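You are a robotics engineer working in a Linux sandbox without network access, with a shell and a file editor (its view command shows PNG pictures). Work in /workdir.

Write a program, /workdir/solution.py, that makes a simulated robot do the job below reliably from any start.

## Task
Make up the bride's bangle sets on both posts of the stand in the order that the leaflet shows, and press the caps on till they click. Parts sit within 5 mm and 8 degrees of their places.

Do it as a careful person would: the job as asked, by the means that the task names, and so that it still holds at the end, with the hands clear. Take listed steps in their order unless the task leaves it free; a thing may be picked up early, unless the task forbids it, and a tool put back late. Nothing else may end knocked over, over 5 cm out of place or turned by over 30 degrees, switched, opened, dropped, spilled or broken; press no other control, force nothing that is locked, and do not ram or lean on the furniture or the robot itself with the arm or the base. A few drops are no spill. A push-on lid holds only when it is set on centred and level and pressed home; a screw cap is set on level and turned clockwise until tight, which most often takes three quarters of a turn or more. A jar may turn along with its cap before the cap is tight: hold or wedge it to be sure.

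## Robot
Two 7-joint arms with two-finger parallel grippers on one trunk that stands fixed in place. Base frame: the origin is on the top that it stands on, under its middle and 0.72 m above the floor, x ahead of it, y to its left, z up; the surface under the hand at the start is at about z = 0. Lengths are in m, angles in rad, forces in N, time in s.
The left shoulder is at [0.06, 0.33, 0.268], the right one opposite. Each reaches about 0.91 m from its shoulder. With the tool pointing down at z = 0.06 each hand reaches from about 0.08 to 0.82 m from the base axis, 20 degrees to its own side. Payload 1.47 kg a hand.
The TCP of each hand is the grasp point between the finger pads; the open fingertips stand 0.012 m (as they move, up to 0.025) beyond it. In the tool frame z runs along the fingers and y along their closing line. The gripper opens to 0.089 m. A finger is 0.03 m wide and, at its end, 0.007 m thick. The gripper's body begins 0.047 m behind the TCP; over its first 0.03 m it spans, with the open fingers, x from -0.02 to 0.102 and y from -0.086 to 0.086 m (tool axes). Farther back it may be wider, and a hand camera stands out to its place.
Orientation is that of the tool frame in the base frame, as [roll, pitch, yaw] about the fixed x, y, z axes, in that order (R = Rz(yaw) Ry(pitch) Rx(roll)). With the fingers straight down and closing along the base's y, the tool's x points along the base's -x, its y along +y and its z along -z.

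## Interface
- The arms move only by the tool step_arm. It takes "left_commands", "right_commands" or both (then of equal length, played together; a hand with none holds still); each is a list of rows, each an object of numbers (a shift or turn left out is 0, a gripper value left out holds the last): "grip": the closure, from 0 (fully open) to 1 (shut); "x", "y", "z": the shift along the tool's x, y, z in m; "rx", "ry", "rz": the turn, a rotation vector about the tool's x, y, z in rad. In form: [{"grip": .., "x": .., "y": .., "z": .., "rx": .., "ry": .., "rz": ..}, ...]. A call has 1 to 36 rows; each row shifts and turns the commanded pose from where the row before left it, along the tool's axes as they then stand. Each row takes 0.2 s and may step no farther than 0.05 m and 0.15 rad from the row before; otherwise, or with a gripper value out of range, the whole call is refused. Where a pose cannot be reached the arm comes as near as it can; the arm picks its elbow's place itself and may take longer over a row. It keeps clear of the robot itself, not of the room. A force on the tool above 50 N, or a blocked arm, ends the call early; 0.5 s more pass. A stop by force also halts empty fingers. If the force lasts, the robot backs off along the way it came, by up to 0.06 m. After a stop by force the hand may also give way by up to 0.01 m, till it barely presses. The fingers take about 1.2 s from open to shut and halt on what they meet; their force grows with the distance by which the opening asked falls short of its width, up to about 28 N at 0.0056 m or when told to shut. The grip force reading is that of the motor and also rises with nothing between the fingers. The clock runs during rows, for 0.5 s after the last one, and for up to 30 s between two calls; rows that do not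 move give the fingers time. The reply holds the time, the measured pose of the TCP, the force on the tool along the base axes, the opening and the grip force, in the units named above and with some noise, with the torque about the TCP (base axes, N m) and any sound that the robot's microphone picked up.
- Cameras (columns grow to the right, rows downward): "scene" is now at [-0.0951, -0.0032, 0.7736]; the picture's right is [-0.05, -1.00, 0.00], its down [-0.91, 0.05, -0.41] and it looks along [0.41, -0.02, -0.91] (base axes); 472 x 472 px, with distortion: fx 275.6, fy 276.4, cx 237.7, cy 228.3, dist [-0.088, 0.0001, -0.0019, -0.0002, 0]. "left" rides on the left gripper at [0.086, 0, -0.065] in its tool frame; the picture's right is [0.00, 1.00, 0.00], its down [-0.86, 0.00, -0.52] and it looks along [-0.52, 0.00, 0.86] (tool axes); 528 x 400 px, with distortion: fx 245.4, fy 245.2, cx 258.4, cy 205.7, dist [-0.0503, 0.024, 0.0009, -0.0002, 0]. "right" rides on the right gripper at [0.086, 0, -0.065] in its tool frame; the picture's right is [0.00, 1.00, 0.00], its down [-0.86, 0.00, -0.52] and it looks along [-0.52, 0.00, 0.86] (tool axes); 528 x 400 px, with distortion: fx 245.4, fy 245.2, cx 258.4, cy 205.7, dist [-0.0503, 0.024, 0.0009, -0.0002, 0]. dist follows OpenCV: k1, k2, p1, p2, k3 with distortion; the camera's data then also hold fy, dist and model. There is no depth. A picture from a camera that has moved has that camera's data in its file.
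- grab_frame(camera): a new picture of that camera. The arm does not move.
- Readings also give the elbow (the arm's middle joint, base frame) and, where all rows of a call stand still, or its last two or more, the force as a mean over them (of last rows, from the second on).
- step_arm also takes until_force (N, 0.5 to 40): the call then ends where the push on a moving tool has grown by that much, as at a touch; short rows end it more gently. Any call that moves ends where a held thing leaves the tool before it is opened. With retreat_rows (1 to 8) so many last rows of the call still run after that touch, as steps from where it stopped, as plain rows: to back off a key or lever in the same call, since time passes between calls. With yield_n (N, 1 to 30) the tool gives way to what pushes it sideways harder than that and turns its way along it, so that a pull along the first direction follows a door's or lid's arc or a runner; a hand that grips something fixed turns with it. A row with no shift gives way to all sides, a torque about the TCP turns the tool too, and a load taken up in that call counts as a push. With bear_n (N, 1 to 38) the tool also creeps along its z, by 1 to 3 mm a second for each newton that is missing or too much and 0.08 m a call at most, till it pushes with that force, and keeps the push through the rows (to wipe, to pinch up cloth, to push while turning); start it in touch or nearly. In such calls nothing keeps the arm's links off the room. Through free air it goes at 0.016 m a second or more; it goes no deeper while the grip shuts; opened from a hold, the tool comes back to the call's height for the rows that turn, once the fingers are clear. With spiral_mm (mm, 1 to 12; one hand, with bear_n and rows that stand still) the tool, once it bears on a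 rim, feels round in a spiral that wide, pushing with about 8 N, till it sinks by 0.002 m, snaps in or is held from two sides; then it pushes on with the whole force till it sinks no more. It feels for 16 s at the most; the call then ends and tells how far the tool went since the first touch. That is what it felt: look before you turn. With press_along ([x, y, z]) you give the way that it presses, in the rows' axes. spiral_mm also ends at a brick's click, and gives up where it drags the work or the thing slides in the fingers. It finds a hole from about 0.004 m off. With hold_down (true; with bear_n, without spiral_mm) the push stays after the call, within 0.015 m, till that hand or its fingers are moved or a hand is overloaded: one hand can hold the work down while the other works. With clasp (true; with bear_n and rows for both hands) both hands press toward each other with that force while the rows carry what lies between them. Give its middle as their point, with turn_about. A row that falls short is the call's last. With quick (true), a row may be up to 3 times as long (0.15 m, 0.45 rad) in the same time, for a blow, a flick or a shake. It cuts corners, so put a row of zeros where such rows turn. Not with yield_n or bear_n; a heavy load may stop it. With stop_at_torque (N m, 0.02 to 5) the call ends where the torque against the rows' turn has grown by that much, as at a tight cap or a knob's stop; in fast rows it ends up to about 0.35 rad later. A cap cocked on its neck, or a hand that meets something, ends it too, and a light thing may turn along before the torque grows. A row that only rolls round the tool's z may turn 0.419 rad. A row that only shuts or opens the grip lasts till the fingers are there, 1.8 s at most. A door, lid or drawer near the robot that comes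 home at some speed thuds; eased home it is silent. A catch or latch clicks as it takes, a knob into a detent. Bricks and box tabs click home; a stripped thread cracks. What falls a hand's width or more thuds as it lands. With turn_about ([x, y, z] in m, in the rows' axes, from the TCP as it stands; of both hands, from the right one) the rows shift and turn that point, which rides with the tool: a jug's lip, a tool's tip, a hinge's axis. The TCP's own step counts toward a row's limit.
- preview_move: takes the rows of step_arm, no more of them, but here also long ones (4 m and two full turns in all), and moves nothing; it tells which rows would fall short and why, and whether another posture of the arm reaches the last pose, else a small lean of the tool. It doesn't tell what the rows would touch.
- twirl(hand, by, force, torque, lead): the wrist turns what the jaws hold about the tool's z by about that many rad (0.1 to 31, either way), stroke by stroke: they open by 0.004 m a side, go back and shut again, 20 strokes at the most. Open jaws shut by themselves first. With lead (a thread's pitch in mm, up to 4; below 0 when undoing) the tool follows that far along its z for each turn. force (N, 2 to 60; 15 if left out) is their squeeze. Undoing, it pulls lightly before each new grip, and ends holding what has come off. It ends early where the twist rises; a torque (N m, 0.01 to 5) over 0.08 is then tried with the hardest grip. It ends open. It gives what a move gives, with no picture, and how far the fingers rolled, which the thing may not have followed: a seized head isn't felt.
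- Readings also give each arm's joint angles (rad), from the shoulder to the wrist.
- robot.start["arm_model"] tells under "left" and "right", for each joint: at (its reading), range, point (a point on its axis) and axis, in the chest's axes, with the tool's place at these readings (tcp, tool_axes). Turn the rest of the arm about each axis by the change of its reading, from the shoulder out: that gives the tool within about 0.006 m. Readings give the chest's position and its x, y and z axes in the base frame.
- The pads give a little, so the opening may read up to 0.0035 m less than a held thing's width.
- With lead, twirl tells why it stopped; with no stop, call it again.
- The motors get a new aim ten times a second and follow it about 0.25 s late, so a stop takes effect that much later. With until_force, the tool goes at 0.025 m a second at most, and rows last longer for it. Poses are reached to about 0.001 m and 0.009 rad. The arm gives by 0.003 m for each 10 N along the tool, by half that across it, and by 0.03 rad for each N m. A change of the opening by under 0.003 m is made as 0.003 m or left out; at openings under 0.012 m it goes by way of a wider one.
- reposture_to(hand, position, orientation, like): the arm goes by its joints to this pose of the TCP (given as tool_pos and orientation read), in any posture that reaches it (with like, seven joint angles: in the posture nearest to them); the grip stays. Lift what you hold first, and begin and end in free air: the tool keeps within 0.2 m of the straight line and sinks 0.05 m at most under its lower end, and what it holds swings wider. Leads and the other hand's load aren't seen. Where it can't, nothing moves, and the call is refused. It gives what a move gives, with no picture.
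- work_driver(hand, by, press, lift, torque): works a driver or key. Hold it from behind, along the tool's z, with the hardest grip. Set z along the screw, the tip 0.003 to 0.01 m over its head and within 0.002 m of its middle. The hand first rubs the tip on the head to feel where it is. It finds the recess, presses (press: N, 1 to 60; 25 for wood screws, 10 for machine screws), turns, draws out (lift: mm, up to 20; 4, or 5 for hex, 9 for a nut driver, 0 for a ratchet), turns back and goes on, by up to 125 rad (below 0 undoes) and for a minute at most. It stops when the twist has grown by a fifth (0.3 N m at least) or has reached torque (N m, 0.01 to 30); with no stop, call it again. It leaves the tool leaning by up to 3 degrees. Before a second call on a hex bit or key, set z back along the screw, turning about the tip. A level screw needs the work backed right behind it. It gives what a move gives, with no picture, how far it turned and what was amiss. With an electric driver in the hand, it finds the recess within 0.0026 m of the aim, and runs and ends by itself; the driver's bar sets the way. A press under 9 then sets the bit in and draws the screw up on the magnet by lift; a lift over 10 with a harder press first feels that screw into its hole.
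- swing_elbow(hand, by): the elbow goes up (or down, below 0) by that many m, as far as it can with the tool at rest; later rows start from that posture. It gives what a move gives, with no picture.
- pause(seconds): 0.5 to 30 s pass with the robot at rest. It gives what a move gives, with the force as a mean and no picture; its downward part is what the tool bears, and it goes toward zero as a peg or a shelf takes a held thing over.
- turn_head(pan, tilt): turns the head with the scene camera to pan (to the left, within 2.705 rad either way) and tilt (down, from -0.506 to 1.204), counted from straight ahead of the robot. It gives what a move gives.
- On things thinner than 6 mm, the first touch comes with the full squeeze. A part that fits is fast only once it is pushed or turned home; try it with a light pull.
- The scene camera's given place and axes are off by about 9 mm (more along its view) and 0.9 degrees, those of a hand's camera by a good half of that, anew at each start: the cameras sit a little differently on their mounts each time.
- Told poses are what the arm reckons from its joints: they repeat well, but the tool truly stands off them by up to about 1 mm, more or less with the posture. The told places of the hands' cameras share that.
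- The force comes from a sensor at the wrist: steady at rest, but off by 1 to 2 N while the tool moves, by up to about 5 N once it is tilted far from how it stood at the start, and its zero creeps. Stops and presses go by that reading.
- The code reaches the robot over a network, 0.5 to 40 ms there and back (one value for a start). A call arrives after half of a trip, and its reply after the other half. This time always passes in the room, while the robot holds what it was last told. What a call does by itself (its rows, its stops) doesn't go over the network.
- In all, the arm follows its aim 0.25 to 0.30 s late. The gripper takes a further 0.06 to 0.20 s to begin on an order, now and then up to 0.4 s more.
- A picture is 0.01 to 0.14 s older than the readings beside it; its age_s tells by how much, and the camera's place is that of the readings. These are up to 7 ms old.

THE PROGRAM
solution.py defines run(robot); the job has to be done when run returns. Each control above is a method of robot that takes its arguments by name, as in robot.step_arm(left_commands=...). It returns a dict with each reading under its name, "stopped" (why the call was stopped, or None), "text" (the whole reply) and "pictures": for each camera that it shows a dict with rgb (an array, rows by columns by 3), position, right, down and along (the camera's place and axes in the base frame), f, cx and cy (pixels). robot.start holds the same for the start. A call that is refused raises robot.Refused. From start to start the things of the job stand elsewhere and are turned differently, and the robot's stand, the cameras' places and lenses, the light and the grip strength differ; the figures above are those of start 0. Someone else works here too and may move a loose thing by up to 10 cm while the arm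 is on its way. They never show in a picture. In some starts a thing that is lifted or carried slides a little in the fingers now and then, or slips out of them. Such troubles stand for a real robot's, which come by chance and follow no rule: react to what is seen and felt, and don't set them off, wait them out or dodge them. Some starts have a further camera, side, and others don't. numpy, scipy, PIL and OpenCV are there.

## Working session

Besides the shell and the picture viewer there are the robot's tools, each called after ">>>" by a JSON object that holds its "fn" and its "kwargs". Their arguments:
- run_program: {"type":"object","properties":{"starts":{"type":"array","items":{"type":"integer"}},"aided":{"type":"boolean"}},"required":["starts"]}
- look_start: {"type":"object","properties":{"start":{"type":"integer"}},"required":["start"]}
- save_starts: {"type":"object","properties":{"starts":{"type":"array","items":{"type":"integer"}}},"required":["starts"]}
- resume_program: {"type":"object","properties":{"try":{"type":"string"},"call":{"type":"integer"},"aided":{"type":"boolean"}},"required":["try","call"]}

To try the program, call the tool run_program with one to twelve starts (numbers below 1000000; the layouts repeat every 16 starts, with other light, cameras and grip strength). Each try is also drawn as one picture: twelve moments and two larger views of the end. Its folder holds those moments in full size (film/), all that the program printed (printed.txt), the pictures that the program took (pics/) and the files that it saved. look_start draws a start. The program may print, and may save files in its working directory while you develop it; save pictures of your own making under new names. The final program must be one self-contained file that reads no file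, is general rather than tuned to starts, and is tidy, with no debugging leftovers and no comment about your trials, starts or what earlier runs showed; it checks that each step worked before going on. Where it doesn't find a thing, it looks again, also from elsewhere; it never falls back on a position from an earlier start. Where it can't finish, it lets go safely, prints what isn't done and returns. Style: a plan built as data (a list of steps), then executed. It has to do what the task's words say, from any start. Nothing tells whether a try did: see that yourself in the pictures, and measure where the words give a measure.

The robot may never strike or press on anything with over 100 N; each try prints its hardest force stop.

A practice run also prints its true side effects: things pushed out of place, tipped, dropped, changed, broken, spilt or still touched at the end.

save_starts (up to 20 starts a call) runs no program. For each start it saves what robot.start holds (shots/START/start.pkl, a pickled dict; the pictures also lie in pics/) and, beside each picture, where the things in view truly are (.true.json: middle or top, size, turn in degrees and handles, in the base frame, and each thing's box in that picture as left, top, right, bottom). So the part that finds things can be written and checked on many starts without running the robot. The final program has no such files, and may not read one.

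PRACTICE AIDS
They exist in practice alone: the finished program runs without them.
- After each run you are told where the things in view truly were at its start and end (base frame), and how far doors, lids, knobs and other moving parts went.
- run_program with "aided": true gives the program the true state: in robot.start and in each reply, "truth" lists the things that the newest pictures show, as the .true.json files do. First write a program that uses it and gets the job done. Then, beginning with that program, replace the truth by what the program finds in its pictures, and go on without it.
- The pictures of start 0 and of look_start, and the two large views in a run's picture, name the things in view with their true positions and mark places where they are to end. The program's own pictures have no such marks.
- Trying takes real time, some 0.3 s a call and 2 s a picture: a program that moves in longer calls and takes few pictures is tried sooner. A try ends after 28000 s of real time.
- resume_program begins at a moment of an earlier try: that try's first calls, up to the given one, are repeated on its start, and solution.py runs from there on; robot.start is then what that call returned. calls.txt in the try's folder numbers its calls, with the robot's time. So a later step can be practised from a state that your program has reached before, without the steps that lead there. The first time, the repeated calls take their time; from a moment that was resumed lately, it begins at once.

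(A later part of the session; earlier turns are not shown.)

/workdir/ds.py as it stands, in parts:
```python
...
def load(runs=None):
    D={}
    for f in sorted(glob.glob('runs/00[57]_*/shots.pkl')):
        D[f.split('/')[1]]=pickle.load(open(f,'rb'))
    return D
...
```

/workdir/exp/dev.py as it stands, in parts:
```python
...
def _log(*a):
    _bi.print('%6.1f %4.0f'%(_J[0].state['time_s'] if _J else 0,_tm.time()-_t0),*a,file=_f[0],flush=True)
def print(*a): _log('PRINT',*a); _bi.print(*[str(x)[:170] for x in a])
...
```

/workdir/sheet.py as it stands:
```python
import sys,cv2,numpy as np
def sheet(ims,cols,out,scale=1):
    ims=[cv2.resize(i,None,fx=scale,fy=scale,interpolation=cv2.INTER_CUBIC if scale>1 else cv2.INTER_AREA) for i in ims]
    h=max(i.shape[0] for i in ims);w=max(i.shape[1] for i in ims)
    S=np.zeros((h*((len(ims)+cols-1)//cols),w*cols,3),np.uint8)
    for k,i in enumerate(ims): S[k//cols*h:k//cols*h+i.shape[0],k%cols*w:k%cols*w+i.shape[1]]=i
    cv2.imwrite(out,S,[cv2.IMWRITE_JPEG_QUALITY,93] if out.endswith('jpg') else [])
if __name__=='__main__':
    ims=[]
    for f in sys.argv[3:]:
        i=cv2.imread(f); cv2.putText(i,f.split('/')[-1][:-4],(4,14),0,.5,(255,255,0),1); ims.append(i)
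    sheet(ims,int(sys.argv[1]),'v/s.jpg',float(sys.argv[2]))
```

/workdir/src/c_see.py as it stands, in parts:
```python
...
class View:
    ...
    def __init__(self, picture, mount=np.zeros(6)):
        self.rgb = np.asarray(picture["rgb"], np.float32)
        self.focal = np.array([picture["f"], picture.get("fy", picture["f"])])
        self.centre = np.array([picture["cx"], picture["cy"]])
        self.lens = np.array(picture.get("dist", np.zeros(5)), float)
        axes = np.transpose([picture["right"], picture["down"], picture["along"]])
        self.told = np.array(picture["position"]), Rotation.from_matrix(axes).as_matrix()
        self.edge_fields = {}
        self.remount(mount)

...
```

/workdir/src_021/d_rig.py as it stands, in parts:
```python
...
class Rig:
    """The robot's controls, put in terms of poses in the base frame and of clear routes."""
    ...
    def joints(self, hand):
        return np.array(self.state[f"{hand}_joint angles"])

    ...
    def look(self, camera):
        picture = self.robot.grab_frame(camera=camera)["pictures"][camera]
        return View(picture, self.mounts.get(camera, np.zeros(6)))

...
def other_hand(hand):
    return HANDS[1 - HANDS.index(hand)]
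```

>>> {"fn": "run_program", "kwargs": {"starts": [20000,21013,22022,23047,24008,25017,26026,27035,28013,29023,30002,31012]}}

```text
start 20000: the program ran to its end; ended at 464 s after 351 calls; force stops 0; side effects: none; picture: runs/024_start20000/film.png
truly, at the start (base frame, m): kara bangle middle [0.043, 0.159, 0.008], turned 143.0 degrees; kara bangle middle [0.267, -0.313, 0.008], turned 85.0 degrees; lac bangle middle [0.539, -0.297, 0.006], turned 116.0 degrees; lac bangle middle [0.351, 0.209, 0.006], turned -177.0 degrees; lac bangle middle [0.426, -0.279, 0.006], turned -123.0 degrees; lac bangle middle [0.413, 0.088, 0.006], turned 87.0 degrees; pearl bangle middle [0.17, -0.204, 0.006], turned 115.0 degrees; pearl bangle middle [0.17, 0.173, 0.006], turned 134.0 degrees; lac bangle middle [0.339, 0.428, 0.006], turned 96.0 degrees; kara bangle middle [0.335, 0.313, 0.008], turned -166.0 degrees; kara bangle middle [0.397, -0.139, 0.008], turned 31.0 degrees; post cap middle [0.146, 0.017, 0.013], turned 140.0 degrees; post cap middle [0.374, -0.029, 0.013], turned 0.0 degrees; candle middle [0.385, 0.545, 0.039], turned 180.0 degrees; candle middle [0.445, 0.545, 0.039], turned 180.0 degrees; candle middle [0.385, 0.605, 0.039], turned 180.0 degrees
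truly, at the end (base frame, m): kara bangle middle [0.274, 0.042, 0.028], turned -34.0 degrees; kara bangle middle [0.274, -0.073, 0.092], turned 99.0 degrees; lac bangle middle [0.276, -0.074, 0.078], turned -153.0 degrees; lac bangle middle [0.276, -0.073, 0.042], turned 169.0 degrees; lac bangle middle [0.275, 0.043, 0.054], turned -108.0 degrees; lac bangle middle [0.276, -0.073, 0.054], turned 88.0 degrees; pearl bangle middle [0.276, -0.074, 0.066], turned 130.0 degrees; pearl bangle middle [0.275, 0.042, 0.066], turned 180.0 degrees; lac bangle middle [0.275, 0.042, 0.078], turned 167.0 degrees; lac bangle middle [0.274, 0.042, 0.042], turned 97.0 degrees; kara bangle middle [0.275, 0.044, 0.092], turned 164.0 degrees; kara bangle middle [0.276, -0.073, 0.028], turned 88.0 degrees; post cap middle [0.275, 0.043, 0.116], turned 110.0 degrees; post cap middle [0.275, -0.073, 0.116], turned 44.0 degrees; bridal bangle stand middle [0.275, -0.015, 0.057], turned -90.0 degrees; leaflet middle [0.58, 0.001, 0.133], turned -96.0 degrees
The leaflet shows, from the bottom up: gold, red, green, pearl, red, gold
Both bangle sets are made up.

start 21013: the program ran to its end; ended at 473 s after 349 calls; force stops 0; side effects: none; picture: runs/024_start21013/film.png
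truly, at the start (base frame, m): kara bangle middle [0.1, 0.097, 0.008], turned 82.0 degrees; kara bangle middle [0.453, -0.093, 0.008], turned 118.0 degrees; lac bangle middle [0.298, -0.414, 0.006], turned -165.0 degrees; lac bangle middle [0.33, 0.209, 0.006], turned -52.0 degrees; lac bangle middle [0.453, -0.37, 0.006], turned 102.0 degrees; lac bangle middle [0.449, 0.202, 0.006], turned -21.0 degrees; pearl bangle middle [0.298, -0.303, 0.006], turned 165.0 degrees; pearl bangle middle [0.361, 0.069, 0.006], turned 39.0 degrees; lac bangle middle [0.176, -0.194, 0.006], turned -3.0 degrees; lac bangle middle [0.171, 0.265, 0.006], turned -155.0 degrees; kara bangle middle [0.223, 0.068, 0.008], turned -17.0 degrees; kara bangle middle [0.255, -0.571, 0.008], turned -80.0 degrees; post cap middle [0.109, -0.092, 0.013], turned 179.0 degrees; post cap middle [0.187, -0.422, 0.013], turned -127.0 degrees; leaflet middle [0.613, -0.111, 0.133], turned -90.0 degrees; bridal bangle stand middle [0.275, -0.115, 0.057], turned -90.0 degrees
truly, at the end (base frame, m): kara bangle middle [0.275, -0.174, 0.092], turned 7.0 degrees; kara bangle middle [0.276, -0.174, 0.028], turned 70.0 degrees; lac bangle middle [0.276, -0.172, 0.078], turned -89.0 degrees; lac bangle middle [0.276, -0.058, 0.042], turned -66.0 degrees; lac bangle middle [0.276, -0.174, 0.054], turned 146.0 degrees; lac bangle middle [0.276, -0.057, 0.054], turned -36.0 degrees; pearl bangle middle [0.276, -0.174, 0.066], turned 165.0 degrees; pearl bangle middle [0.276, -0.058, 0.066], turned 25.0 degrees; lac bangle middle [0.275, -0.172, 0.042], turned -61.0 degrees; lac bangle middle [0.276, -0.057, 0.078], turned -110.0 degrees; kara bangle middle [0.276, -0.058, 0.028], turned -63.0 degrees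; kara bangle middle [0.275, -0.057, 0.092], turned 9.0 degrees; post cap middle [0.275, -0.173, 0.116], turned -165.0 degrees; post cap middle [0.275, -0.057, 0.116], turned -52.0 degrees; bridal bangle stand middle [0.275, -0.115, 0.057], turned -90.0 degrees; leaflet middle [0.613, -0.111, 0.133], turned -90.0 degrees
The leaflet shows, from the bottom up: gold, red, green, pearl, red, gold
Both bangle sets are made up.

start 22022: the program ran to its end; ended at 448 s after 344 calls; force stops 0; side effects: none; picture: runs/024_start22022/film.png
truly, at the start (base frame, m): kara bangle middle [0.235, 0.268, 0.008], turned 20.0 degrees; kara bangle middle [0.243, -0.301, 0.008], turned -14.0 degrees; lac bangle middle [0.428, -0.396, 0.006], turned -5.0 degrees; lac bangle middle [0.236, 0.172, 0.006], turned 68.0 degrees; lac bangle middle [0.344, -0.549, 0.006], turned -98.0 degrees; lac bangle middle [0.37, 0.212, 0.006], turned 156.0 degrees; pearl bangle middle [0.28, -0.398, 0.006], turned 48.0 degrees; pearl bangle middle [0.454, 0.092, 0.006], turned 93.0 degrees; lac bangle middle [0.095, -0.436, 0.006], turned 36.0 degrees; lac bangle middle [0.272, 0.057, 0.006], turned 51.0 degrees; kara bangle middle [0.127, 0.084, 0.008], turned 41.0 degrees; kara bangle middle [0.144, -0.138, 0.008], turned 57.0 degrees; post cap middle [0.418, -0.183, 0.013], turned 115.0 degrees; post cap middle [0.445, -0.282, 0.013], turned 64.0 degrees; leaflet middle [0.62, -0.148, 0.133], turned -90.0 degrees; bridal bangle stand middle [0.275, -0.115, 0.057], turned -90.0 degrees
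truly, at the end (base frame, m): kara bangle middle [0.274, -0.057, 0.092], turned 35.0 degrees; kara bangle middle [0.274, -0.173, 0.028], turned 43.0 degrees; lac bangle middle [0.276, -0.173, 0.078], turned 9.0 degrees; lac bangle middle [0.274, -0.057, 0.042], turned 37.0 degrees; lac bangle middle [0.276, -0.173, 0.054], turned -22.0 degrees; lac bangle middle [0.275, -0.057, 0.054], turned 141.0 degrees; pearl bangle middle [0.275, -0.173, 0.066], turned 63.0 degrees; pearl bangle middle [0.275, -0.057, 0.066], turned 109.0 degrees; lac bangle middle [0.276, -0.057, 0.078], turned 141.0 degrees; lac bangle middle [0.274, -0.173, 0.042], turned 6.0 degrees; kara bangle middle [0.274, -0.173, 0.092], turned -30.0 degrees; kara bangle middle [0.275, -0.057, 0.028], turned 31.0 degrees; post cap middle [0.275, -0.173, 0.116], turned 100.0 degrees; post cap middle [0.275, -0.057, 0.116], turned 137.0 degrees; bridal bangle stand middle [0.275, -0.115, 0.057], turned -90.0 degrees; leaflet middle [0.62, -0.148, 0.133], turned -90.0 degrees
The leaflet shows, from the bottom up: gold, red, green, pearl, red, gold
Both bangle sets are made up.

start 23047: the program ran to its end; ended at 429 s after 320 calls; force stops 0; side effects: none; picture: runs/024_start23047/film.png
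truly, at the start (base frame, m): kara bangle middle [0.13, -0.632, 0.008], turned -48.0 degrees; kara bangle middle [0.265, -0.862, 0.008], turned -53.0 degrees; lac bangle middle [0.213, -0.983, 0.006], turned -49.0 degrees; lac bangle middle [0.206, -0.278, 0.006], turned -48.0 degrees; lac bangle middle [0.436, -0.84, 0.006], turned 55.0 degrees; lac bangle middle [0.275, -0.391, 0.006], turned 107.0 degrees; pearl bangle middle [0.409, -0.658, 0.006], turned -48.0 degrees; pearl bangle middle [0.447, -0.337, 0.006], turned -3.0 degrees; lac bangle middle [0.484, -0.991, 0.006], turned 134.0 degrees; lac bangle middle [0.318, -0.142, 0.006], turned 175.0 degrees; kara bangle middle [0.386, -0.486, 0.008], turned -168.0 degrees; kara bangle middle [0.043, -0.951, 0.008], turned -160.0 degrees; post cap middle [0.499, -0.246, 0.013], turned -50.0 degrees; post cap middle [0.134, -0.807, 0.013], turned 172.0 degrees; candle middle [0.385, -0.055, 0.039], turned 180.0 degrees; candle middle [0.385, 0.005, 0.039], turned 180.0 degrees
truly, at the end (base frame, m): kara bangle middle [0.274, -0.674, 0.028], turned 11.0 degrees; kara bangle middle [0.274, -0.674, 0.092], turned -8.0 degrees; lac bangle middle [0.274, -0.674, 0.042], turned -4.0 degrees; lac bangle middle [0.275, -0.557, 0.042], turned -121.0 degrees; lac bangle middle [0.274, -0.673, 0.054], turned 54.0 degrees; lac bangle middle [0.275, -0.559, 0.054], turned 48.0 degrees; pearl bangle middle [0.274, -0.673, 0.066], turned -34.0 degrees; pearl bangle middle [0.274, -0.558, 0.066], turned -62.0 degrees; lac bangle middle [0.275, -0.672, 0.078], turned -122.0 degrees; lac bangle middle [0.275, -0.558, 0.078], turned -170.0 degrees; kara bangle middle [0.275, -0.557, 0.028], turned 161.0 degrees; kara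 bangle middle [0.275, -0.558, 0.092], turned -115.0 degrees; post cap middle [0.275, -0.557, 0.116], turned -110.0 degrees; post cap middle [0.275, -0.673, 0.116], turned -143.0 degrees; bridal bangle stand middle [0.275, -0.615, 0.057], turned -90.0 degrees; leaflet middle [0.613, -0.607, 0.133], turned -94.0 degrees
The leaflet shows, from the bottom up: gold, red, green, pearl, red, gold
Both bangle sets are made up.

start 24008: the program ran to its end; ended at 467 s after 348 calls; force stops 0; side effects: none; picture: runs/024_start24008/film.png
truly, at the start (base frame, m): kara bangle middle [0.246, 0.222, 0.008], turned 40.0 degrees; kara bangle middle [0.205, -0.602, 0.008], turned -18.0 degrees; lac bangle middle [0.404, -0.155, 0.006], turned 63.0 degrees; lac bangle middle [0.169, 0.075, 0.006], turned -91.0 degrees; lac bangle middle [0.259, -0.332, 0.006], turned 125.0 degrees; lac bangle middle [0.37, 0.345, 0.006], turned -35.0 degrees; pearl bangle middle [0.443, -0.525, 0.006], turned -67.0 degrees; pearl bangle middle [0.381, 0.02, 0.006], turned -178.0 degrees; lac bangle middle [0.259, -0.47, 0.006], turned -100.0 degrees; lac bangle middle [0.268, 0.322, 0.006], turned 162.0 degrees; kara bangle middle [0.095, -0.078, 0.008], turned -14.0 degrees; kara bangle middle [0.473, -0.425, 0.008], turned 135.0 degrees; post cap middle [0.367, 0.117, 0.013], turned -162.0 degrees; post cap middle [0.397, -0.255, 0.013], turned 41.0 degrees; leaflet middle [0.609, -0.114, 0.133], turned -96.0 degrees; bridal bangle stand middle [0.275, -0.115, 0.057], turned -90.0 degrees
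truly, at the end (base frame, m): kara bangle middle [0.275, -0.057, 0.028], turned 10.0 degrees; kara bangle middle [0.275, -0.057, 0.092], turned -22.0 degrees; lac bangle middle [0.275, -0.173, 0.042], turned 46.0 degrees; lac bangle middle [0.276, -0.057, 0.042], turned -119.0 degrees; lac bangle middle [0.275, -0.173, 0.054], turned 140.0 degrees; lac bangle middle [0.275, -0.057, 0.054], turned -19.0 degrees; pearl bangle middle [0.276, -0.057, 0.066], turned 24.0 degrees; pearl bangle middle [0.274, -0.173, 0.066], turned 152.0 degrees; lac bangle middle [0.275, -0.173, 0.078], turned -5.0 degrees; lac bangle middle [0.276, -0.056, 0.078], turned -123.0 degrees; kara bangle middle [0.275, -0.173, 0.028], turned -17.0 degrees; kara bangle middle [0.275, -0.174, 0.092], turned 164.0 degrees; post cap middle [0.275, -0.057, 0.116], turned 169.0 degrees; post cap middle [0.275, -0.173, 0.116], turned 86.0 degrees; bridal bangle stand middle [0.275, -0.115, 0.057], turned -90.0 degrees; leaflet middle [0.609, -0.114, 0.133], turned -96.0 degrees
The leaflet shows, from the bottom up: gold, red, green, pearl, red, gold
Both bangle sets are made up.

start 25017: the program ran to its end; ended at 419 s after 324 calls; force stops 0; side effects: none; picture: runs/024_start25017/film.png
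truly, at the start (base frame, m): kara bangle middle [0.229, -0.317, 0.008], turned -50.0 degrees; kara bangle middle [0.171, -0.577, 0.008], turned 97.0 degrees; lac bangle middle [0.109, -0.846, 0.006], turned 32.0 degrees; lac bangle middle [0.34, -0.113, 0.006], turned 24.0 degrees; lac bangle middle [0.251, -0.678, 0.006], turned 168.0 degrees; lac bangle middle [0.106, -0.225, 0.006], turned 48.0 degrees; pearl bangle middle [0.06, -0.629, 0.006], turned 133.0 degrees; pearl bangle middle [0.355, -0.212, 0.006], turned 159.0 degrees; lac bangle middle [0.264, -0.956, 0.006], turned 166.0 degrees; lac bangle middle [0.141, -0.07, 0.006], turned 96.0 degrees; kara bangle middle [0.385, -0.402, 0.008], turned -80.0 degrees; kara bangle middle [0.409, -0.644, 0.008], turned -56.0 degrees; post cap middle [0.155, -0.457, 0.013], turned -42.0 degrees; post cap middle [0.341, -0.773, 0.013], turned 101.0 degrees; candle middle [0.385, 0.045, 0.039], turned 180.0 degrees; candle middle [0.445, 0.045, 0.039], turned 180.0 degrees
truly, at the end (base frame, m): kara bangle middle [0.276, -0.459, 0.092], turned -96.0 degrees; kara bangle middle [0.274, -0.573, 0.028], turned -171.0 degrees; lac bangle middle [0.275, -0.574, 0.042], turned 62.0 degrees; lac bangle middle [0.275, -0.458, 0.042], turned -44.0 degrees; lac bangle middle [0.275, -0.575, 0.054], turned -164.0 degrees; lac bangle middle [0.276, -0.458, 0.054], turned 1.0 degrees; pearl bangle middle [0.275, -0.574, 0.066], turned -167.0 degrees; pearl bangle middle [0.275, -0.457, 0.066], turned 83.0 degrees; lac bangle middle [0.276, -0.575, 0.078], turned -165.0 degrees; lac bangle middle [0.274, -0.456, 0.078], turned 82.0 degrees; kara bangle middle [0.274, -0.457, 0.028], turned -105.0 degrees; kara bangle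 middle [0.273, -0.574, 0.092], turned -59.0 degrees; post cap middle [0.275, -0.573, 0.116], turned 168.0 degrees; post cap middle [0.275, -0.457, 0.116], turned 176.0 degrees; bridal bangle stand middle [0.275, -0.515, 0.057], turned -90.0 degrees; leaflet middle [0.613, -0.578, 0.133], turned -93.0 degrees
The leaflet shows, from the bottom up: gold, red, green, pearl, red, gold
thread bangle 5 onto the right post: the red part does not go down
Both bangle sets are made up.

start 26026: the program ran to its end; ended at 506 s after 379 calls; force stops 0; side effects: none; picture: runs/024_start26026/film.png
truly, at the start (base frame, m): kara bangle middle [0.05, 0.134, 0.008], turned 80.0 degrees; kara bangle middle [0.178, -0.12, 0.008], turned -30.0 degrees; lac bangle middle [0.292, -0.132, 0.006], turned -115.0 degrees; lac bangle middle [0.322, 0.351, 0.006], turned -62.0 degrees; lac bangle middle [0.27, -0.36, 0.006], turned 117.0 degrees; lac bangle middle [0.443, 0.49, 0.006], turned 50.0 degrees; pearl bangle middle [0.415, -0.11, 0.006], turned 128.0 degrees; pearl bangle middle [0.388, 0.235, 0.006], turned 46.0 degrees; lac bangle middle [0.402, -0.01, 0.006], turned 166.0 degrees; lac bangle middle [0.078, 0.497, 0.006], turned -112.0 degrees; kara bangle middle [0.393, 0.096, 0.008], turned 137.0 degrees; kara bangle middle [0.296, -0.229, 0.008], turned -70.0 degrees; post cap middle [0.152, 0.06, 0.013], turned 102.0 degrees; post cap middle [0.056, -0.203, 0.013], turned 44.0 degrees; leaflet middle [0.631, 0.036, 0.133], turned -90.0 degrees; candle middle [0.385, 0.645, 0.039], turned -180.0 degrees
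truly, at the end (base frame, m): kara bangle middle [0.275, 0.142, 0.028], turned -160.0 degrees; kara bangle middle [0.276, 0.026, 0.092], turned 0.0 degrees; lac bangle middle [0.277, 0.026, 0.078], turned -71.0 degrees; lac bangle middle [0.276, 0.143, 0.042], turned -107.0 degrees; lac bangle middle [0.275, 0.027, 0.054], turned 53.0 degrees; lac bangle middle [0.275, 0.143, 0.054], turned -9.0 degrees; pearl bangle middle [0.275, 0.027, 0.066], turned 143.0 degrees; pearl bangle middle [0.276, 0.143, 0.066], turned 16.0 degrees; lac bangle middle [0.275, 0.027, 0.042], turned 134.0 degrees; lac bangle middle [0.275, 0.144, 0.078], turned 177.0 degrees; kara bangle middle [0.275, 0.027, 0.028], turned 92.0 degrees; kara bangle middle [0.275, 0.143, 0.092], turned -13.0 degrees; post cap middle [0.275, 0.027, 0.116], turned 178.0 degrees; post cap middle [0.275, 0.143, 0.116], turned -17.0 degrees; bridal bangle stand middle [0.275, 0.085, 0.057], turned -90.0 degrees; candle middle [0.385, 0.645, 0.039], turned -180.0 degrees
The leaflet shows, from the bottom up: gold, red, green, pearl, red, gold
press a cap onto the left post: the fingers missed the cap part
Both bangle sets are made up.

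start 27035: the program ran to its end; ended at 482 s after 364 calls; force stops 0; side effects: none; picture: runs/024_start27035/film.png
truly, at the start (base frame, m): kara bangle middle [0.076, 0.159, 0.008], turned 95.0 degrees; kara bangle middle [0.55, -0.195, 0.008], turned 126.0 degrees; lac bangle middle [0.164, -0.033, 0.006], turned 27.0 degrees; lac bangle middle [0.425, 0.482, 0.006], turned -176.0 degrees; lac bangle middle [0.233, -0.352, 0.006], turned 31.0 degrees; lac bangle middle [0.204, 0.267, 0.006], turned 141.0 degrees; pearl bangle middle [0.018, -0.105, 0.006], turned -30.0 degrees; pearl bangle middle [0.392, 0.091, 0.006], turned -115.0 degrees; lac bangle middle [0.321, -0.212, 0.006], turned -85.0 degrees; lac bangle middle [0.126, 0.513, 0.006], turned 29.0 degrees; kara bangle middle [0.397, 0.381, 0.008], turned -23.0 degrees; kara bangle middle [0.172, 0.085, 0.008], turned -103.0 degrees; post cap middle [0.411, 0.215, 0.013], turned 86.0 degrees; post cap middle [0.309, -0.088, 0.013], turned -82.0 degrees; candle middle [0.385, 0.645, 0.039], turned 180.0 degrees; candle middle [0.445, 0.645, 0.039], turned 180.0 degrees
truly, at the end (base frame, m): kara bangle middle [0.275, 0.142, 0.028], turned 156.0 degrees; kara bangle middle [0.275, 0.026, 0.092], turned 155.0 degrees; lac bangle middle [0.277, 0.027, 0.042], turned 27.0 degrees; lac bangle middle [0.276, 0.026, 0.078], turned 124.0 degrees; lac bangle middle [0.276, 0.143, 0.054], turned -15.0 degrees; lac bangle middle [0.274, 0.027, 0.054], turned 157.0 degrees; pearl bangle middle [0.276, 0.143, 0.066], turned -180.0 degrees; pearl bangle middle [0.274, 0.027, 0.066], turned -131.0 degrees; lac bangle middle [0.275, 0.142, 0.042], turned -70.0 degrees; lac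 bangle middle [0.276, 0.142, 0.078], turned -31.0 degrees; kara bangle middle [0.275, 0.143, 0.092], turned -54.0 degrees; kara bangle middle [0.275, 0.027, 0.028], turned -62.0 degrees; post cap middle [0.275, 0.143, 0.116], turned 54.0 degrees; post cap middle [0.275, 0.027, 0.116], turned -83.0 degrees; bridal bangle stand middle [0.275, 0.085, 0.057], turned -90.0 degrees; leaflet middle [0.616, 0.131, 0.133], turned -93.0 degrees
The leaflet shows, from the bottom up: gold, red, green, pearl, red, gold
thread bangle 2 onto the left post: stopped (right hand): the arm was blocked; the commanded pose is now the measured one
thread bangle 2 onto the left post: stopped (right hand): the arm was blocked; the commanded pose is now the measured one
Both bangle sets are made up.

start 28013: the program ran to its end; ended at 449 s after 338 calls; force stops 0; side effects: none; picture: runs/024_start28013/film.png
truly, at the start (base frame, m): kara bangle middle [0.12, -0.07, 0.008], turned -62.0 degrees; kara bangle middle [0.242, -0.262, 0.008], turned 124.0 degrees; lac bangle middle [0.444, -0.163, 0.006], turned -20.0 degrees; lac bangle middle [0.438, 0.256, 0.006], turned -107.0 degrees; lac bangle middle [0.456, -0.272, 0.006], turned -41.0 degrees; lac bangle middle [0.25, 0.155, 0.006], turned 53.0 degrees; pearl bangle middle [0.25, -0.419, 0.006], turned 6.0 degrees; pearl bangle middle [0.138, 0.154, 0.006], turned -161.0 degrees; lac bangle middle [0.133, -0.437, 0.006], turned -60.0 degrees; lac bangle middle [0.317, 0.294, 0.006], turned -75.0 degrees; kara bangle middle [0.202, 0.325, 0.008], turned 145.0 degrees; kara bangle middle [0.404, -0.04, 0.008], turned -150.0 degrees; post cap middle [0.121, 0.035, 0.013], turned -127.0 degrees; post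 cap middle [0.535, -0.379, 0.013], turned 17.0 degrees; bridal bangle stand middle [0.275, -0.015, 0.057], turned -90.0 degrees; leaflet middle [0.626, 0.021, 0.133], turned -89.0 degrees
truly, at the end (base frame, m): kara bangle middle [0.275, 0.044, 0.028], turned 2.0 degrees; kara bangle middle [0.274, -0.074, 0.092], turned 123.0 degrees; lac bangle middle [0.275, -0.074, 0.042], turned -4.0 degrees; lac bangle middle [0.275, -0.074, 0.078], turned -136.0 degrees; lac bangle middle [0.274, 0.043, 0.054], turned 2.0 degrees; lac bangle middle [0.276, -0.073, 0.054], turned 7.0 degrees; pearl bangle middle [0.275, 0.042, 0.066], turned 35.0 degrees; pearl bangle middle [0.275, -0.073, 0.066], turned -177.0 degrees; lac bangle middle [0.275, 0.042, 0.078], turned 14.0 degrees; lac bangle middle [0.276, 0.042, 0.042], turned -90.0 degrees; kara bangle middle [0.275, 0.043, 0.092], turned 176.0 degrees; kara bangle middle [0.275, -0.073, 0.028], turned -148.0 degrees; post cap middle [0.275, -0.073, 0.116], turned -126.0 degrees; post cap middle [0.275, 0.043, 0.116], turned 167.0 degrees; bridal bangle stand middle [0.275, -0.015, 0.057], turned -90.0 degrees; candle middle [0.385, 0.545, 0.039], turned 180.0 degrees
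The leaflet shows, from the bottom up: gold, red, green, pearl, red, gold
Both bangle sets are made up.

start 29023: the program ran to its end; ended at 431 s after 324 calls; force stops 0; side effects: none; picture: runs/024_start29023/film.png
truly, at the start (base frame, m): kara bangle middle [0.282, -0.28, 0.008], turned 143.0 degrees; kara bangle middle [0.232, -0.756, 0.008], turned -108.0 degrees; lac bangle middle [0.388, -0.552, 0.006], turned -172.0 degrees; lac bangle middle [0.319, -0.159, 0.006], turned -141.0 degrees; lac bangle middle [0.373, -0.441, 0.006], turned -67.0 degrees; lac bangle middle [0.055, -0.105, 0.006], turned 135.0 degrees; pearl bangle middle [0.353, -0.674, 0.006], turned 160.0 degrees; pearl bangle middle [0.219, -0.136, 0.006], turned -87.0 degrees; lac bangle middle [0.122, -0.828, 0.006], turned -92.0 degrees; lac bangle middle [0.232, 0.005, 0.006], turned -74.0 degrees; kara bangle middle [0.04, -0.44, 0.008], turned 80.0 degrees; kara bangle middle [0.417, -0.843, 0.008], turned -161.0 degrees; post cap middle [0.067, -0.214, 0.013], turned 116.0 degrees; post cap middle [0.101, -0.612, 0.013], turned -8.0 degrees; candle middle [0.395, 0.095, 0.039], turned -180.0 degrees; candle middle [0.335, 0.095, 0.039], turned -180.0 degrees
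truly, at the end (base frame, m): kara bangle middle [0.226, -0.407, 0.028], turned 81.0 degrees; kara bangle middle [0.224, -0.523, 0.092], turned -33.0 degrees; lac bangle middle [0.225, -0.523, 0.042], turned -112.0 degrees; lac bangle middle [0.226, -0.408, 0.042], turned -170.0 degrees; lac bangle middle [0.226, -0.524, 0.054], turned -67.0 degrees; lac bangle middle [0.226, -0.408, 0.054], turned 150.0 degrees; pearl bangle middle [0.225, -0.523, 0.066], turned -169.0 degrees; pearl bangle middle [0.225, -0.407, 0.066], turned -146.0 degrees; lac bangle middle [0.225, -0.524, 0.078], turned -32.0 degrees; lac bangle middle [0.225, -0.407, 0.078], turned -29.0 degrees; kara bangle middle [0.226, -0.524, 0.028], turned 123.0 degrees; kara bangle middle [0.225, -0.407, 0.092], turned -71.0 degrees; post cap middle [0.225, -0.407, 0.116], turned 26.0 degrees; post cap middle [0.225, -0.523, 0.116], turned -9.0 degrees; bridal bangle stand middle [0.225, -0.465, 0.057], turned -90.0 degrees; leaflet middle [0.56, -0.399, 0.133], turned -95.0 degrees
The leaflet shows, from the bottom up: gold, red, green, pearl, red, gold
Both bangle sets are made up.

start 30002: the program ran to its end; ended at 443 s after 340 calls; force stops 0; side effects: none; picture: runs/024_start30002/film.png
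truly, at the start (base frame, m): kara bangle middle [0.247, 0.255, 0.008], turned -152.0 degrees; kara bangle middle [0.405, -0.007, 0.008], turned -113.0 degrees; lac bangle middle [0.341, -0.373, 0.006], turned 68.0 degrees; lac bangle middle [0.137, -0.002, 0.006], turned 118.0 degrees; lac bangle middle [0.097, -0.431, 0.006], turned 67.0 degrees; lac bangle middle [0.239, 0.405, 0.006], turned 133.0 degrees; pearl bangle middle [0.14, -0.129, 0.006], turned 131.0 degrees; pearl bangle middle [0.429, 0.102, 0.006], turned 28.0 degrees; lac bangle middle [0.211, -0.324, 0.006], turned -64.0 degrees; lac bangle middle [0.049, 0.108, 0.006], turned -99.0 degrees; kara bangle middle [0.428, 0.206, 0.008], turned -156.0 degrees; kara bangle middle [0.331, -0.27, 0.008], turned 162.0 degrees; post cap middle [0.287, 0.151, 0.013], turned 170.0 degrees; post cap middle [0.414, -0.169, 0.013], turned 152.0 degrees; leaflet middle [0.612, -0.01, 0.133], turned -91.0 degrees; bridal bangle stand middle [0.275, -0.015, 0.057], turned -90.0 degrees
truly, at the end (base frame, m): kara bangle middle [0.275, 0.044, 0.028], turned -153.0 degrees; kara bangle middle [0.275, -0.073, 0.028], turned -115.0 degrees; lac bangle middle [0.275, 0.043, 0.078], turned 144.0 degrees; lac bangle middle [0.276, -0.072, 0.042], turned 135.0 degrees; lac bangle middle [0.275, -0.075, 0.054], turned 99.0 degrees; lac bangle middle [0.275, 0.042, 0.054], turned 96.0 degrees; pearl bangle middle [0.274, -0.072, 0.066], turned 162.0 degrees; pearl bangle middle [0.274, 0.042, 0.066], turned 14.0 degrees; lac bangle middle [0.276, -0.073, 0.078], turned -109.0 degrees; lac bangle middle [0.276, 0.042, 0.042], turned 33.0 degrees; kara bangle middle [0.274, 0.043, 0.092], turned 159.0 degrees; kara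 bangle middle [0.274, -0.074, 0.092], turned -153.0 degrees; post cap middle [0.275, 0.043, 0.116], turned 95.0 degrees; post cap middle [0.275, -0.073, 0.116], turned -168.0 degrees; bridal bangle stand middle [0.275, -0.015, 0.057], turned -90.0 degrees; leaflet middle [0.612, -0.01, 0.133], turned -91.0 degrees
The leaflet shows, from the bottom up: gold, red, green, pearl, red, gold
Both bangle sets are made up.

start 31012: the program ran to its end; ended at 448 s after 349 calls; force stops 0; side effects: none; picture: runs/024_start31012/film.png
truly, at the start (base frame, m): kara bangle middle [0.376, 0.196, 0.008], turned -178.0 degrees; kara bangle middle [0.252, -0.367, 0.008], turned -88.0 degrees; lac bangle middle [0.285, -0.506, 0.006], turned 90.0 degrees; lac bangle middle [0.442, -0.169, 0.006], turned 0.0 degrees; lac bangle middle [0.563, -0.35, 0.006], turned 5.0 degrees; lac bangle middle [0.216, 0.132, 0.006], turned 56.0 degrees; pearl bangle middle [0.157, -0.487, 0.006], turned 155.0 degrees; pearl bangle middle [0.412, 0.025, 0.006], turned -2.0 degrees; lac bangle middle [0.411, -0.323, 0.006], turned -43.0 degrees; lac bangle middle [0.344, 0.326, 0.006], turned -38.0 degrees; kara bangle middle [0.083, 0.147, 0.008], turned 27.0 degrees; kara bangle middle [0.088, -0.138, 0.008], turned -21.0 degrees; post cap middle [0.443, 0.114, 0.013], turned 84.0 degrees; post cap middle [0.418, -0.443, 0.013], turned 174.0 degrees; bridal bangle stand middle [0.275, -0.115, 0.057], turned -90.0 degrees; leaflet middle [0.616, -0.05, 0.133], turned -91.0 degrees
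truly, at the end (base frame, m): kara bangle middle [0.275, -0.057, 0.028], turned 147.0 degrees; kara bangle middle [0.275, -0.173, 0.092], turned -44.0 degrees; lac bangle middle [0.275, -0.173, 0.078], turned -165.0 degrees; lac bangle middle [0.275, -0.173, 0.042], turned -14.0 degrees; lac bangle middle [0.276, -0.057, 0.054], turned 109.0 degrees; lac bangle middle [0.275, -0.173, 0.054], turned 14.0 degrees; pearl bangle middle [0.276, -0.057, 0.066], turned -100.0 degrees; pearl bangle middle [0.275, -0.173, 0.066], turned -16.0 degrees; lac bangle middle [0.276, -0.057, 0.042], turned 0.0 degrees; lac bangle middle [0.275, -0.057, 0.078], turned -54.0 degrees; kara bangle middle [0.276, -0.057, 0.092], turned 87.0 degrees; kara bangle middle [0.275, -0.173, 0.028], turned -98.0 degrees; post cap middle [0.275, -0.057, 0.116], turned 69.0 degrees; post cap middle [0.275, -0.173, 0.116], turned -156.0 degrees; bridal bangle stand middle [0.275, -0.115, 0.057], turned -90.0 degrees; leaflet middle [0.616, -0.05, 0.133], turned -91.0 degrees
The leaflet shows, from the bottom up: gold, red, green, pearl, red, gold
Both bangle sets are made up.
```

```bash
cd /workdir && d=runs/024_start27035; grep -n -v -E "s (step_arm|reposture_to|grab_frame)$" $d/calls.txt | head; sed -n 100,160p $d/calls.txt | awk '{printf "%s:%s:%s  ", $1,$2,substr($4,1,4)}'; echo; python3 - <<'E'
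import glob,cv2,json,numpy as np
from ds import *
F=sorted(glob.glob('runs/024_start27035/pics/*.png'),key=lambda f:int(f.split('/')[-1].split('_')[0]))
F=[f for f in F if not f.split('/')[-1].startswith('000')]
G=[l.split() for l in open('runs/024_start27035/calls.txt') if 'grab' in l]
print(len(F),len(G)); ims=[]
for f,g in zip(F,G):
    if 100<=int(g[0])<=165:
        j=json.load(open(f[:-3]+'json')); print(g[0],g[1],f[-13:],np.round(j['position'],3))
        im=cv2.resize(cv2.imread(f),(352,266)); cv2.putText(im,g[0]+' '+f.split('/')[-1],(4,16),0,.6,(0,0,255),2); ims.append(im)
sheet(ims[:12],4,'v/s.jpg')
E
```

```text
100:130.5:step  101:134.7:step  102:136.0:step  103:137.4:step  104:138.2:repo  105:139.0:step  106:139.0:grab  107:141.3:step  108:143.5:repo  109:145.5:repo  110:146.3:step  111:146.3:grab  112:147.9:step  113:150.0:step  114:151.6:step  115:153.1:step  116:154.3:repo  117:155.0:step  118:155.0:grab  119:156.5:step  120:157.5:step  121:161.6:step  122:162.9:step  123:164.1:step  124:165.4:repo  125:166.2:step  126:166.2:grab  127:167.7:step  128:168.9:repo  129:171.4:repo  130:172.2:step  131:172.2:grab  132:174.6:step  133:176.5:step  134:178.1:step  135:179.8:step  136:181.8:repo  137:184.1:repo  138:186.5:repo  139:189.0:repo  140:190.3:repo  141:192.6:repo  142:193.4:step  143:193.4:grab  144:194.9:step  145:195.8:step  146:200.0:step  147:201.1:step  148:202.2:step  149:203.2:repo  150:204.0:step  151:204.0:grab  152:205.5:step  153:207.0:repo  154:209.0:repo  155:210.9:repo  156:211.7:step  157:211.7:grab  158:213.3:step  159:215.4:step  160:217.0:step  
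64 64
106 139.0 126_right.png [0.4  0.14 0.21]
111 146.3 /132_left.png [ 0.25 -0.06  0.23]
118 155.0 /140_left.png [0.3  0.02 0.23]
126 166.2 /149_left.png [ 0.4  -0.01  0.23]
131 172.2 /155_left.png [ 0.36 -0.29  0.23]
143 193.4 /169_left.png [0.29 0.12 0.23]
151 204.0 /178_left.png [0.36 0.06 0.23]
157 211.7 184_right.png [0.29 0.29 0.23]
165 222.7 193_right.png [0.3  0.04 0.23]
```

View /workdir/v/s.jpg

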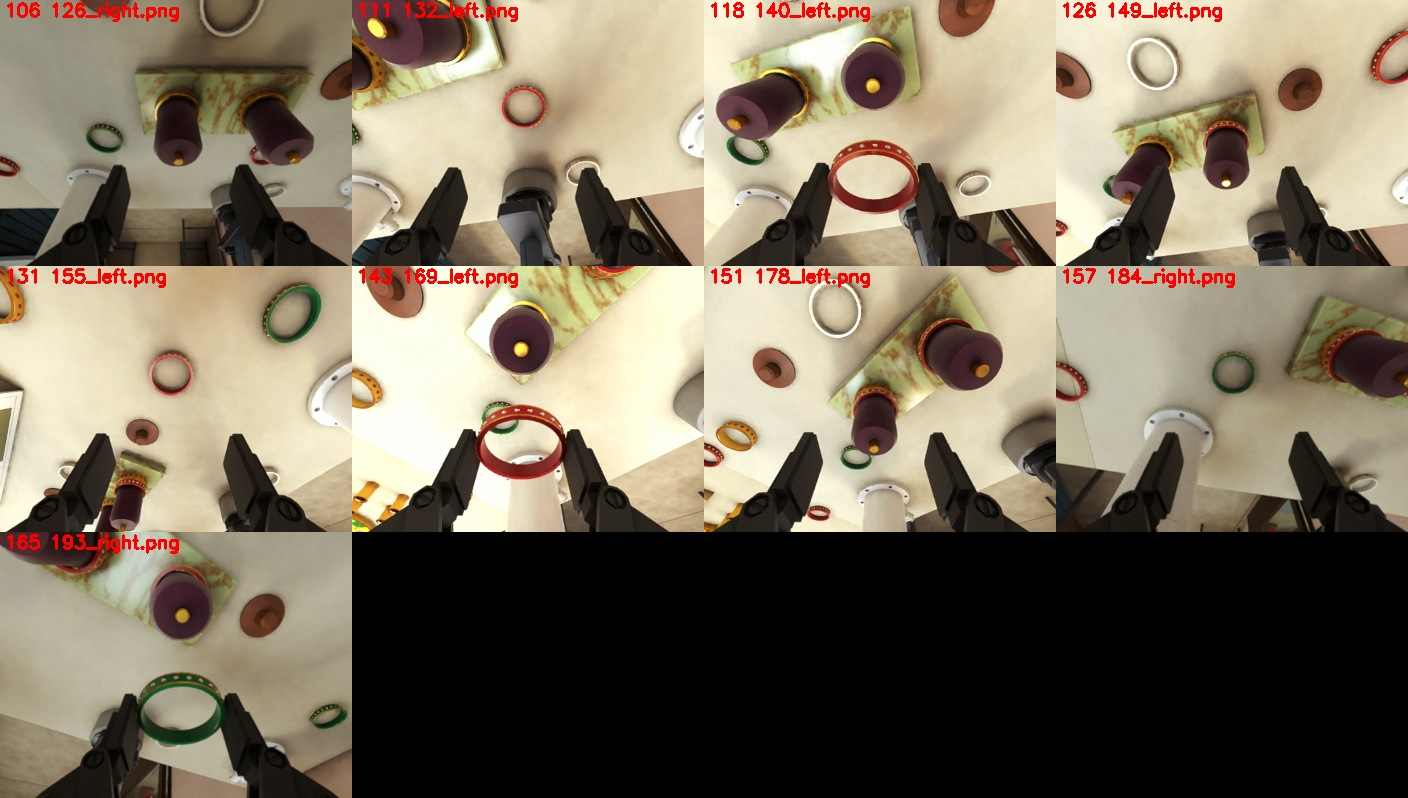

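```bash
cd /workdir && cp solution.py /tmp/final_024.py && cat > exp/rep.py <<'E'

_c0=Rig.call
def _c1(s,control,**k):
    if control=='reposture_to': q0=s.joints(k['hand']); t0=s.state['time_s']
    r=_c0(s,control,**k)
    if control=='reposture_to':
        h=k['hand']; _log('REP',h,round(s.state['time_s']-t0,1),q0.round(2).tolist(),np.round(k['like'],2).tolist(),s.joints(h).round(2).tolist(),s.joints(other_hand(h)).round(2).tolist(),r)
        if r:
            _log(s.state['text'][-1500:])
            for c in ('scene',h): s.look(c)
    if s.state['time_s']>215: raise SystemExit
    return r
Rig.call=_c1
_run2=run
def run(robot):
    try: _run2(robot)
    except SystemExit: pass
E
cat > solution.py <<'E'
def run(robot):
    s = robot.start
    print({k: s[k] for k in ("time_s", "right_tool_pos", "right_orientation", "right_force", "right_joint angles", "right_elbow", "left_joint angles", "stopped") if k in s})
E
```

```text
(no output)
```

>>> {"fn": "resume_program", "kwargs": {"try": "024_start27035", "call": 135}}

```text
start 27035: the program ran to its end; ended at 180 s after 0 calls; force stops 0; side effects: bridal banglea is still touched; picture: runs/025_start27035/film.png
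truly, at the start (base frame, m): kara bangle middle [0.076, 0.159, 0.008], turned 95.0 degrees; kara bangle middle [0.55, -0.195, 0.008], turned 126.0 degrees; lac bangle middle [0.164, -0.033, 0.006], turned 27.0 degrees; lac bangle middle [0.425, 0.482, 0.006], turned -176.0 degrees; lac bangle middle [0.233, -0.352, 0.006], turned 31.0 degrees; lac bangle middle [0.204, 0.267, 0.006], turned 141.0 degrees; pearl bangle middle [0.018, -0.105, 0.006], turned -30.0 degrees; pearl bangle middle [0.392, 0.091, 0.006], turned -115.0 degrees; lac bangle middle [0.321, -0.212, 0.006], turned -85.0 degrees; lac bangle middle [0.126, 0.513, 0.006], turned 29.0 degrees; kara bangle middle [0.397, 0.381, 0.008], turned -23.0 degrees; kara bangle middle [0.172, 0.085, 0.008], turned -103.0 degrees; post cap middle [0.411, 0.215, 0.013], turned 86.0 degrees; post cap middle [0.309, -0.088, 0.013], turned -82.0 degrees; candle middle [0.385, 0.645, 0.039], turned 180.0 degrees; candle middle [0.445, 0.645, 0.039], turned 180.0 degrees
truly, at the end (base frame, m): kara bangle middle [0.275, 0.142, 0.028], turned 156.0 degrees; kara bangle middle [0.55, -0.195, 0.008], turned 126.0 degrees; lac bangle middle [0.277, 0.027, 0.042], turned 27.0 degrees; lac bangle middle [0.425, 0.482, 0.006], turned -176.0 degrees; lac bangle middle [0.233, -0.352, 0.006], turned 31.0 degrees; lac bangle middle [0.204, 0.267, 0.006], turned 141.0 degrees; pearl bangle middle [0.018, -0.105, 0.006], turned -30.0 degrees; pearl bangle middle [0.392, 0.091, 0.006], turned -115.0 degrees; lac bangle middle [0.321, -0.211, 0.147], turned -86.0 degrees; lac bangle middle [0.126, 0.513, 0.006], turned 29.0 degrees; kara bangle middle [0.397, 0.381, 0.008], turned -23.0 degrees; kara bangle middle [0.275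, 0.027, 0.028], turned -62.0 degrees; post cap middle [0.411, 0.215, 0.013], turned 86.0 degrees; post cap middle [0.309, -0.088, 0.013], turned -82.0 degrees; bridal bangle stand middle [0.275, 0.085, 0.057], turned -90.0 degrees
{'time_s': 179.8, 'right_tool_pos': [0.4203, -0.3305, 0.3801], 'right_orientation': [-3.14, 0.0, 0.002], 'right_force': [0.2, 0.0, -0.1], 'right_joint angles': [-0.009, -0.382, 0.005, 1.983, 0.003, 1.541, -0.005], 'right_elbow': [-0.001, -0.3288, 0.5591], 'left_joint angles': [1.03, 0.496, 0.117, 1.559, -0.063, 1.091, 0.108], 'stopped': None}
```

>>> {"fn": "resume_program", "kwargs": {"try": "024_start27035", "call": 136}}

```text
start 27035: the program ran to its end; ended at 182 s after 0 calls; force stops 0; side effects: bridal banglea is still touched; picture: runs/026_start27035/film.png
truly, at the start (base frame, m): kara bangle middle [0.076, 0.159, 0.008], turned 95.0 degrees; kara bangle middle [0.55, -0.195, 0.008], turned 126.0 degrees; lac bangle middle [0.164, -0.033, 0.006], turned 27.0 degrees; lac bangle middle [0.425, 0.482, 0.006], turned -176.0 degrees; lac bangle middle [0.233, -0.352, 0.006], turned 31.0 degrees; lac bangle middle [0.204, 0.267, 0.006], turned 141.0 degrees; pearl bangle middle [0.018, -0.105, 0.006], turned -30.0 degrees; pearl bangle middle [0.392, 0.091, 0.006], turned -115.0 degrees; lac bangle middle [0.321, -0.212, 0.006], turned -85.0 degrees; lac bangle middle [0.126, 0.513, 0.006], turned 29.0 degrees; kara bangle middle [0.397, 0.381, 0.008], turned -23.0 degrees; kara bangle middle [0.172, 0.085, 0.008], turned -103.0 degrees; post cap middle [0.411, 0.215, 0.013], turned 86.0 degrees; post cap middle [0.309, -0.088, 0.013], turned -82.0 degrees; candle middle [0.385, 0.645, 0.039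], turned 180.0 degrees; candle middle [0.445, 0.645, 0.039], turned 180.0 degrees
truly, at the end (base frame, m): kara bangle middle [0.275, 0.142, 0.028], turned 156.0 degrees; kara bangle middle [0.55, -0.195, 0.008], turned 126.0 degrees; lac bangle middle [0.277, 0.027, 0.042], turned 27.0 degrees; lac bangle middle [0.425, 0.482, 0.006], turned -176.0 degrees; lac bangle middle [0.233, -0.352, 0.006], turned 31.0 degrees; lac bangle middle [0.204, 0.267, 0.006], turned 141.0 degrees; pearl bangle middle [0.018, -0.105, 0.006], turned -30.0 degrees; pearl bangle middle [0.392, 0.091, 0.006], turned -115.0 degrees; lac bangle middle [0.321, -0.211, 0.147], turned -86.0 degrees; lac bangle middle [0.126, 0.513, 0.006], turned 29.0 degrees; kara bangle middle [0.397, 0.381, 0.008], turned -23.0 degrees; kara bangle middle [0.275, 0.027, 0.028], turned -62.0 degrees; post cap middle [0.411, 0.215, 0.013], turned 86.0 degrees; post cap middle [0.309, -0.088, 0.013], turned -82.0 degrees; bridal bangle stand middle [0.275, 0.085, 0.057], turned -90.0 degrees
{'time_s': 181.8, 'right_tool_pos': [0.4346, -0.3893, 0.4279], 'right_orientation': [-3.138, 0.0, 0.002], 'right_force': [0.0, -0.1, -0.2], 'right_joint angles': [-0.051, -0.279, -0.086, 1.752, -0.021, 1.669, -0.136], 'right_elbow': [0.029, -0.3328, 0.5641], 'left_joint angles': [1.028, 0.496, 0.117, 1.559, -0.063, 1.093, 0.105], 'stopped': None}
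```

>>> {"fn": "resume_program", "kwargs": {"try": "024_start27035", "call": 137}}

```text
start 27035: the program ran to its end; ended at 184 s after 0 calls; force stops 0; side effects: bridal banglea is still touched; picture: runs/027_start27035/film.png
truly, at the start (base frame, m): kara bangle middle [0.076, 0.159, 0.008], turned 95.0 degrees; kara bangle middle [0.55, -0.195, 0.008], turned 126.0 degrees; lac bangle middle [0.164, -0.033, 0.006], turned 27.0 degrees; lac bangle middle [0.425, 0.482, 0.006], turned -176.0 degrees; lac bangle middle [0.233, -0.352, 0.006], turned 31.0 degrees; lac bangle middle [0.204, 0.267, 0.006], turned 141.0 degrees; pearl bangle middle [0.018, -0.105, 0.006], turned -30.0 degrees; pearl bangle middle [0.392, 0.091, 0.006], turned -115.0 degrees; lac bangle middle [0.321, -0.212, 0.006], turned -85.0 degrees; lac bangle middle [0.126, 0.513, 0.006], turned 29.0 degrees; kara bangle middle [0.397, 0.381, 0.008], turned -23.0 degrees; kara bangle middle [0.172, 0.085, 0.008], turned -103.0 degrees; post cap middle [0.411, 0.215, 0.013], turned 86.0 degrees; post cap middle [0.309, -0.088, 0.013], turned -82.0 degrees; candle middle [0.385, 0.645, 0.039], turned 180.0 degrees; candle middle [0.445, 0.645, 0.039], turned 180.0 degrees
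truly, at the end (base frame, m): kara bangle middle [0.275, 0.142, 0.028], turned 156.0 degrees; kara bangle middle [0.55, -0.195, 0.008], turned 126.0 degrees; lac bangle middle [0.277, 0.027, 0.042], turned 27.0 degrees; lac bangle middle [0.425, 0.482, 0.006], turned -176.0 degrees; lac bangle middle [0.233, -0.352, 0.006], turned 31.0 degrees; lac bangle middle [0.204, 0.267, 0.006], turned 141.0 degrees; pearl bangle middle [0.018, -0.105, 0.006], turned -30.0 degrees; pearl bangle middle [0.392, 0.091, 0.006], turned -115.0 degrees; lac bangle middle [0.321, -0.211, 0.147], turned -86.0 degrees; lac bangle middle [0.126, 0.513, 0.006], turned 29.0 degrees; kara bangle middle [0.397, 0.381, 0.008], turned -23.0 degrees; kara bangle middle [0.275, 0.027, 0.028], turned -62.0 degrees; post cap middle [0.411, 0.215, 0.013], turned 86.0 degrees; post cap middle [0.309, -0.088, 0.013], turned -82.0 degrees; bridal bangle stand middle [0.275, 0.085, 0.057], turned -90.0 degrees
{'time_s': 184.1, 'right_tool_pos': [0.2249, -0.2143, 0.4785], 'right_orientation': [2.862, 0.119, 0.492], 'right_force': [0.0, 0.1, -0.1], 'right_joint angles': [1.049, -0.606, -0.068, 1.822, -0.271, 2.149, 0.365], 'right_elbow': [0.001, -0.4388, 0.5391], 'left_joint angles': [1.028, 0.496, 0.117, 1.559, -0.063, 1.093, 0.106], 'stopped': 'stopped (right hand): the arm was blocked; the commanded pose is now the measured one'}
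```

>>> {"fn": "resume_program", "kwargs": {"try": "024_start27035", "call": 138}}

```text
start 27035: the program ran to its end; ended at 186 s after 0 calls; force stops 0; side effects: bridal banglea is still touched; picture: runs/028_start27035/film.png
truly, at the start (base frame, m): kara bangle middle [0.076, 0.159, 0.008], turned 95.0 degrees; kara bangle middle [0.55, -0.195, 0.008], turned 126.0 degrees; lac bangle middle [0.164, -0.033, 0.006], turned 27.0 degrees; lac bangle middle [0.425, 0.482, 0.006], turned -176.0 degrees; lac bangle middle [0.233, -0.352, 0.006], turned 31.0 degrees; lac bangle middle [0.204, 0.267, 0.006], turned 141.0 degrees; pearl bangle middle [0.018, -0.105, 0.006], turned -30.0 degrees; pearl bangle middle [0.392, 0.091, 0.006], turned -115.0 degrees; lac bangle middle [0.321, -0.212, 0.006], turned -85.0 degrees; lac bangle middle [0.126, 0.513, 0.006], turned 29.0 degrees; kara bangle middle [0.397, 0.381, 0.008], turned -23.0 degrees; kara bangle middle [0.172, 0.085, 0.008], turned -103.0 degrees; post cap middle [0.411, 0.215, 0.013], turned 86.0 degrees; post cap middle [0.309, -0.088, 0.013], turned -82.0 degrees; candle middle [0.385, 0.645, 0.039], turned 180.0 degrees; candle middle [0.445, 0.645, 0.039], turned 180.0 degrees
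truly, at the end (base frame, m): kara bangle middle [0.275, 0.142, 0.028], turned 156.0 degrees; kara bangle middle [0.55, -0.195, 0.008], turned 126.0 degrees; lac bangle middle [0.277, 0.027, 0.042], turned 27.0 degrees; lac bangle middle [0.425, 0.482, 0.006], turned -176.0 degrees; lac bangle middle [0.233, -0.352, 0.006], turned 31.0 degrees; lac bangle middle [0.204, 0.267, 0.006], turned 141.0 degrees; pearl bangle middle [0.018, -0.105, 0.006], turned -30.0 degrees; pearl bangle middle [0.392, 0.091, 0.006], turned -115.0 degrees; lac bangle middle [0.321, -0.211, 0.147], turned -86.0 degrees; lac bangle middle [0.126, 0.513, 0.006], turned 29.0 degrees; kara bangle middle [0.397, 0.381, 0.008], turned -23.0 degrees; kara bangle middle [0.275, 0.027, 0.028], turned -62.0 degrees; post cap middle [0.411, 0.215, 0.013], turned 86.0 degrees; post cap middle [0.309, -0.088, 0.013], turned -82.0 degrees; bridal bangle stand middle [0.275, 0.085, 0.057], turned -90.0 degrees
{'time_s': 186.5, 'right_tool_pos': [0.2189, -0.2136, 0.481], 'right_orientation': [2.89, 0.133, 0.545], 'right_force': [0.2, 0.2, 0.1], 'right_joint angles': [0.887, -0.614, 0.014, 1.82, -0.216, 2.135, 0.237], 'right_elbow': [-0.02, -0.4268, 0.5381], 'left_joint angles': [1.028, 0.496, 0.117, 1.559, -0.063, 1.093, 0.105], 'stopped': 'stopped (right hand): the arm was blocked; the commanded pose is now the measured one'}
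```

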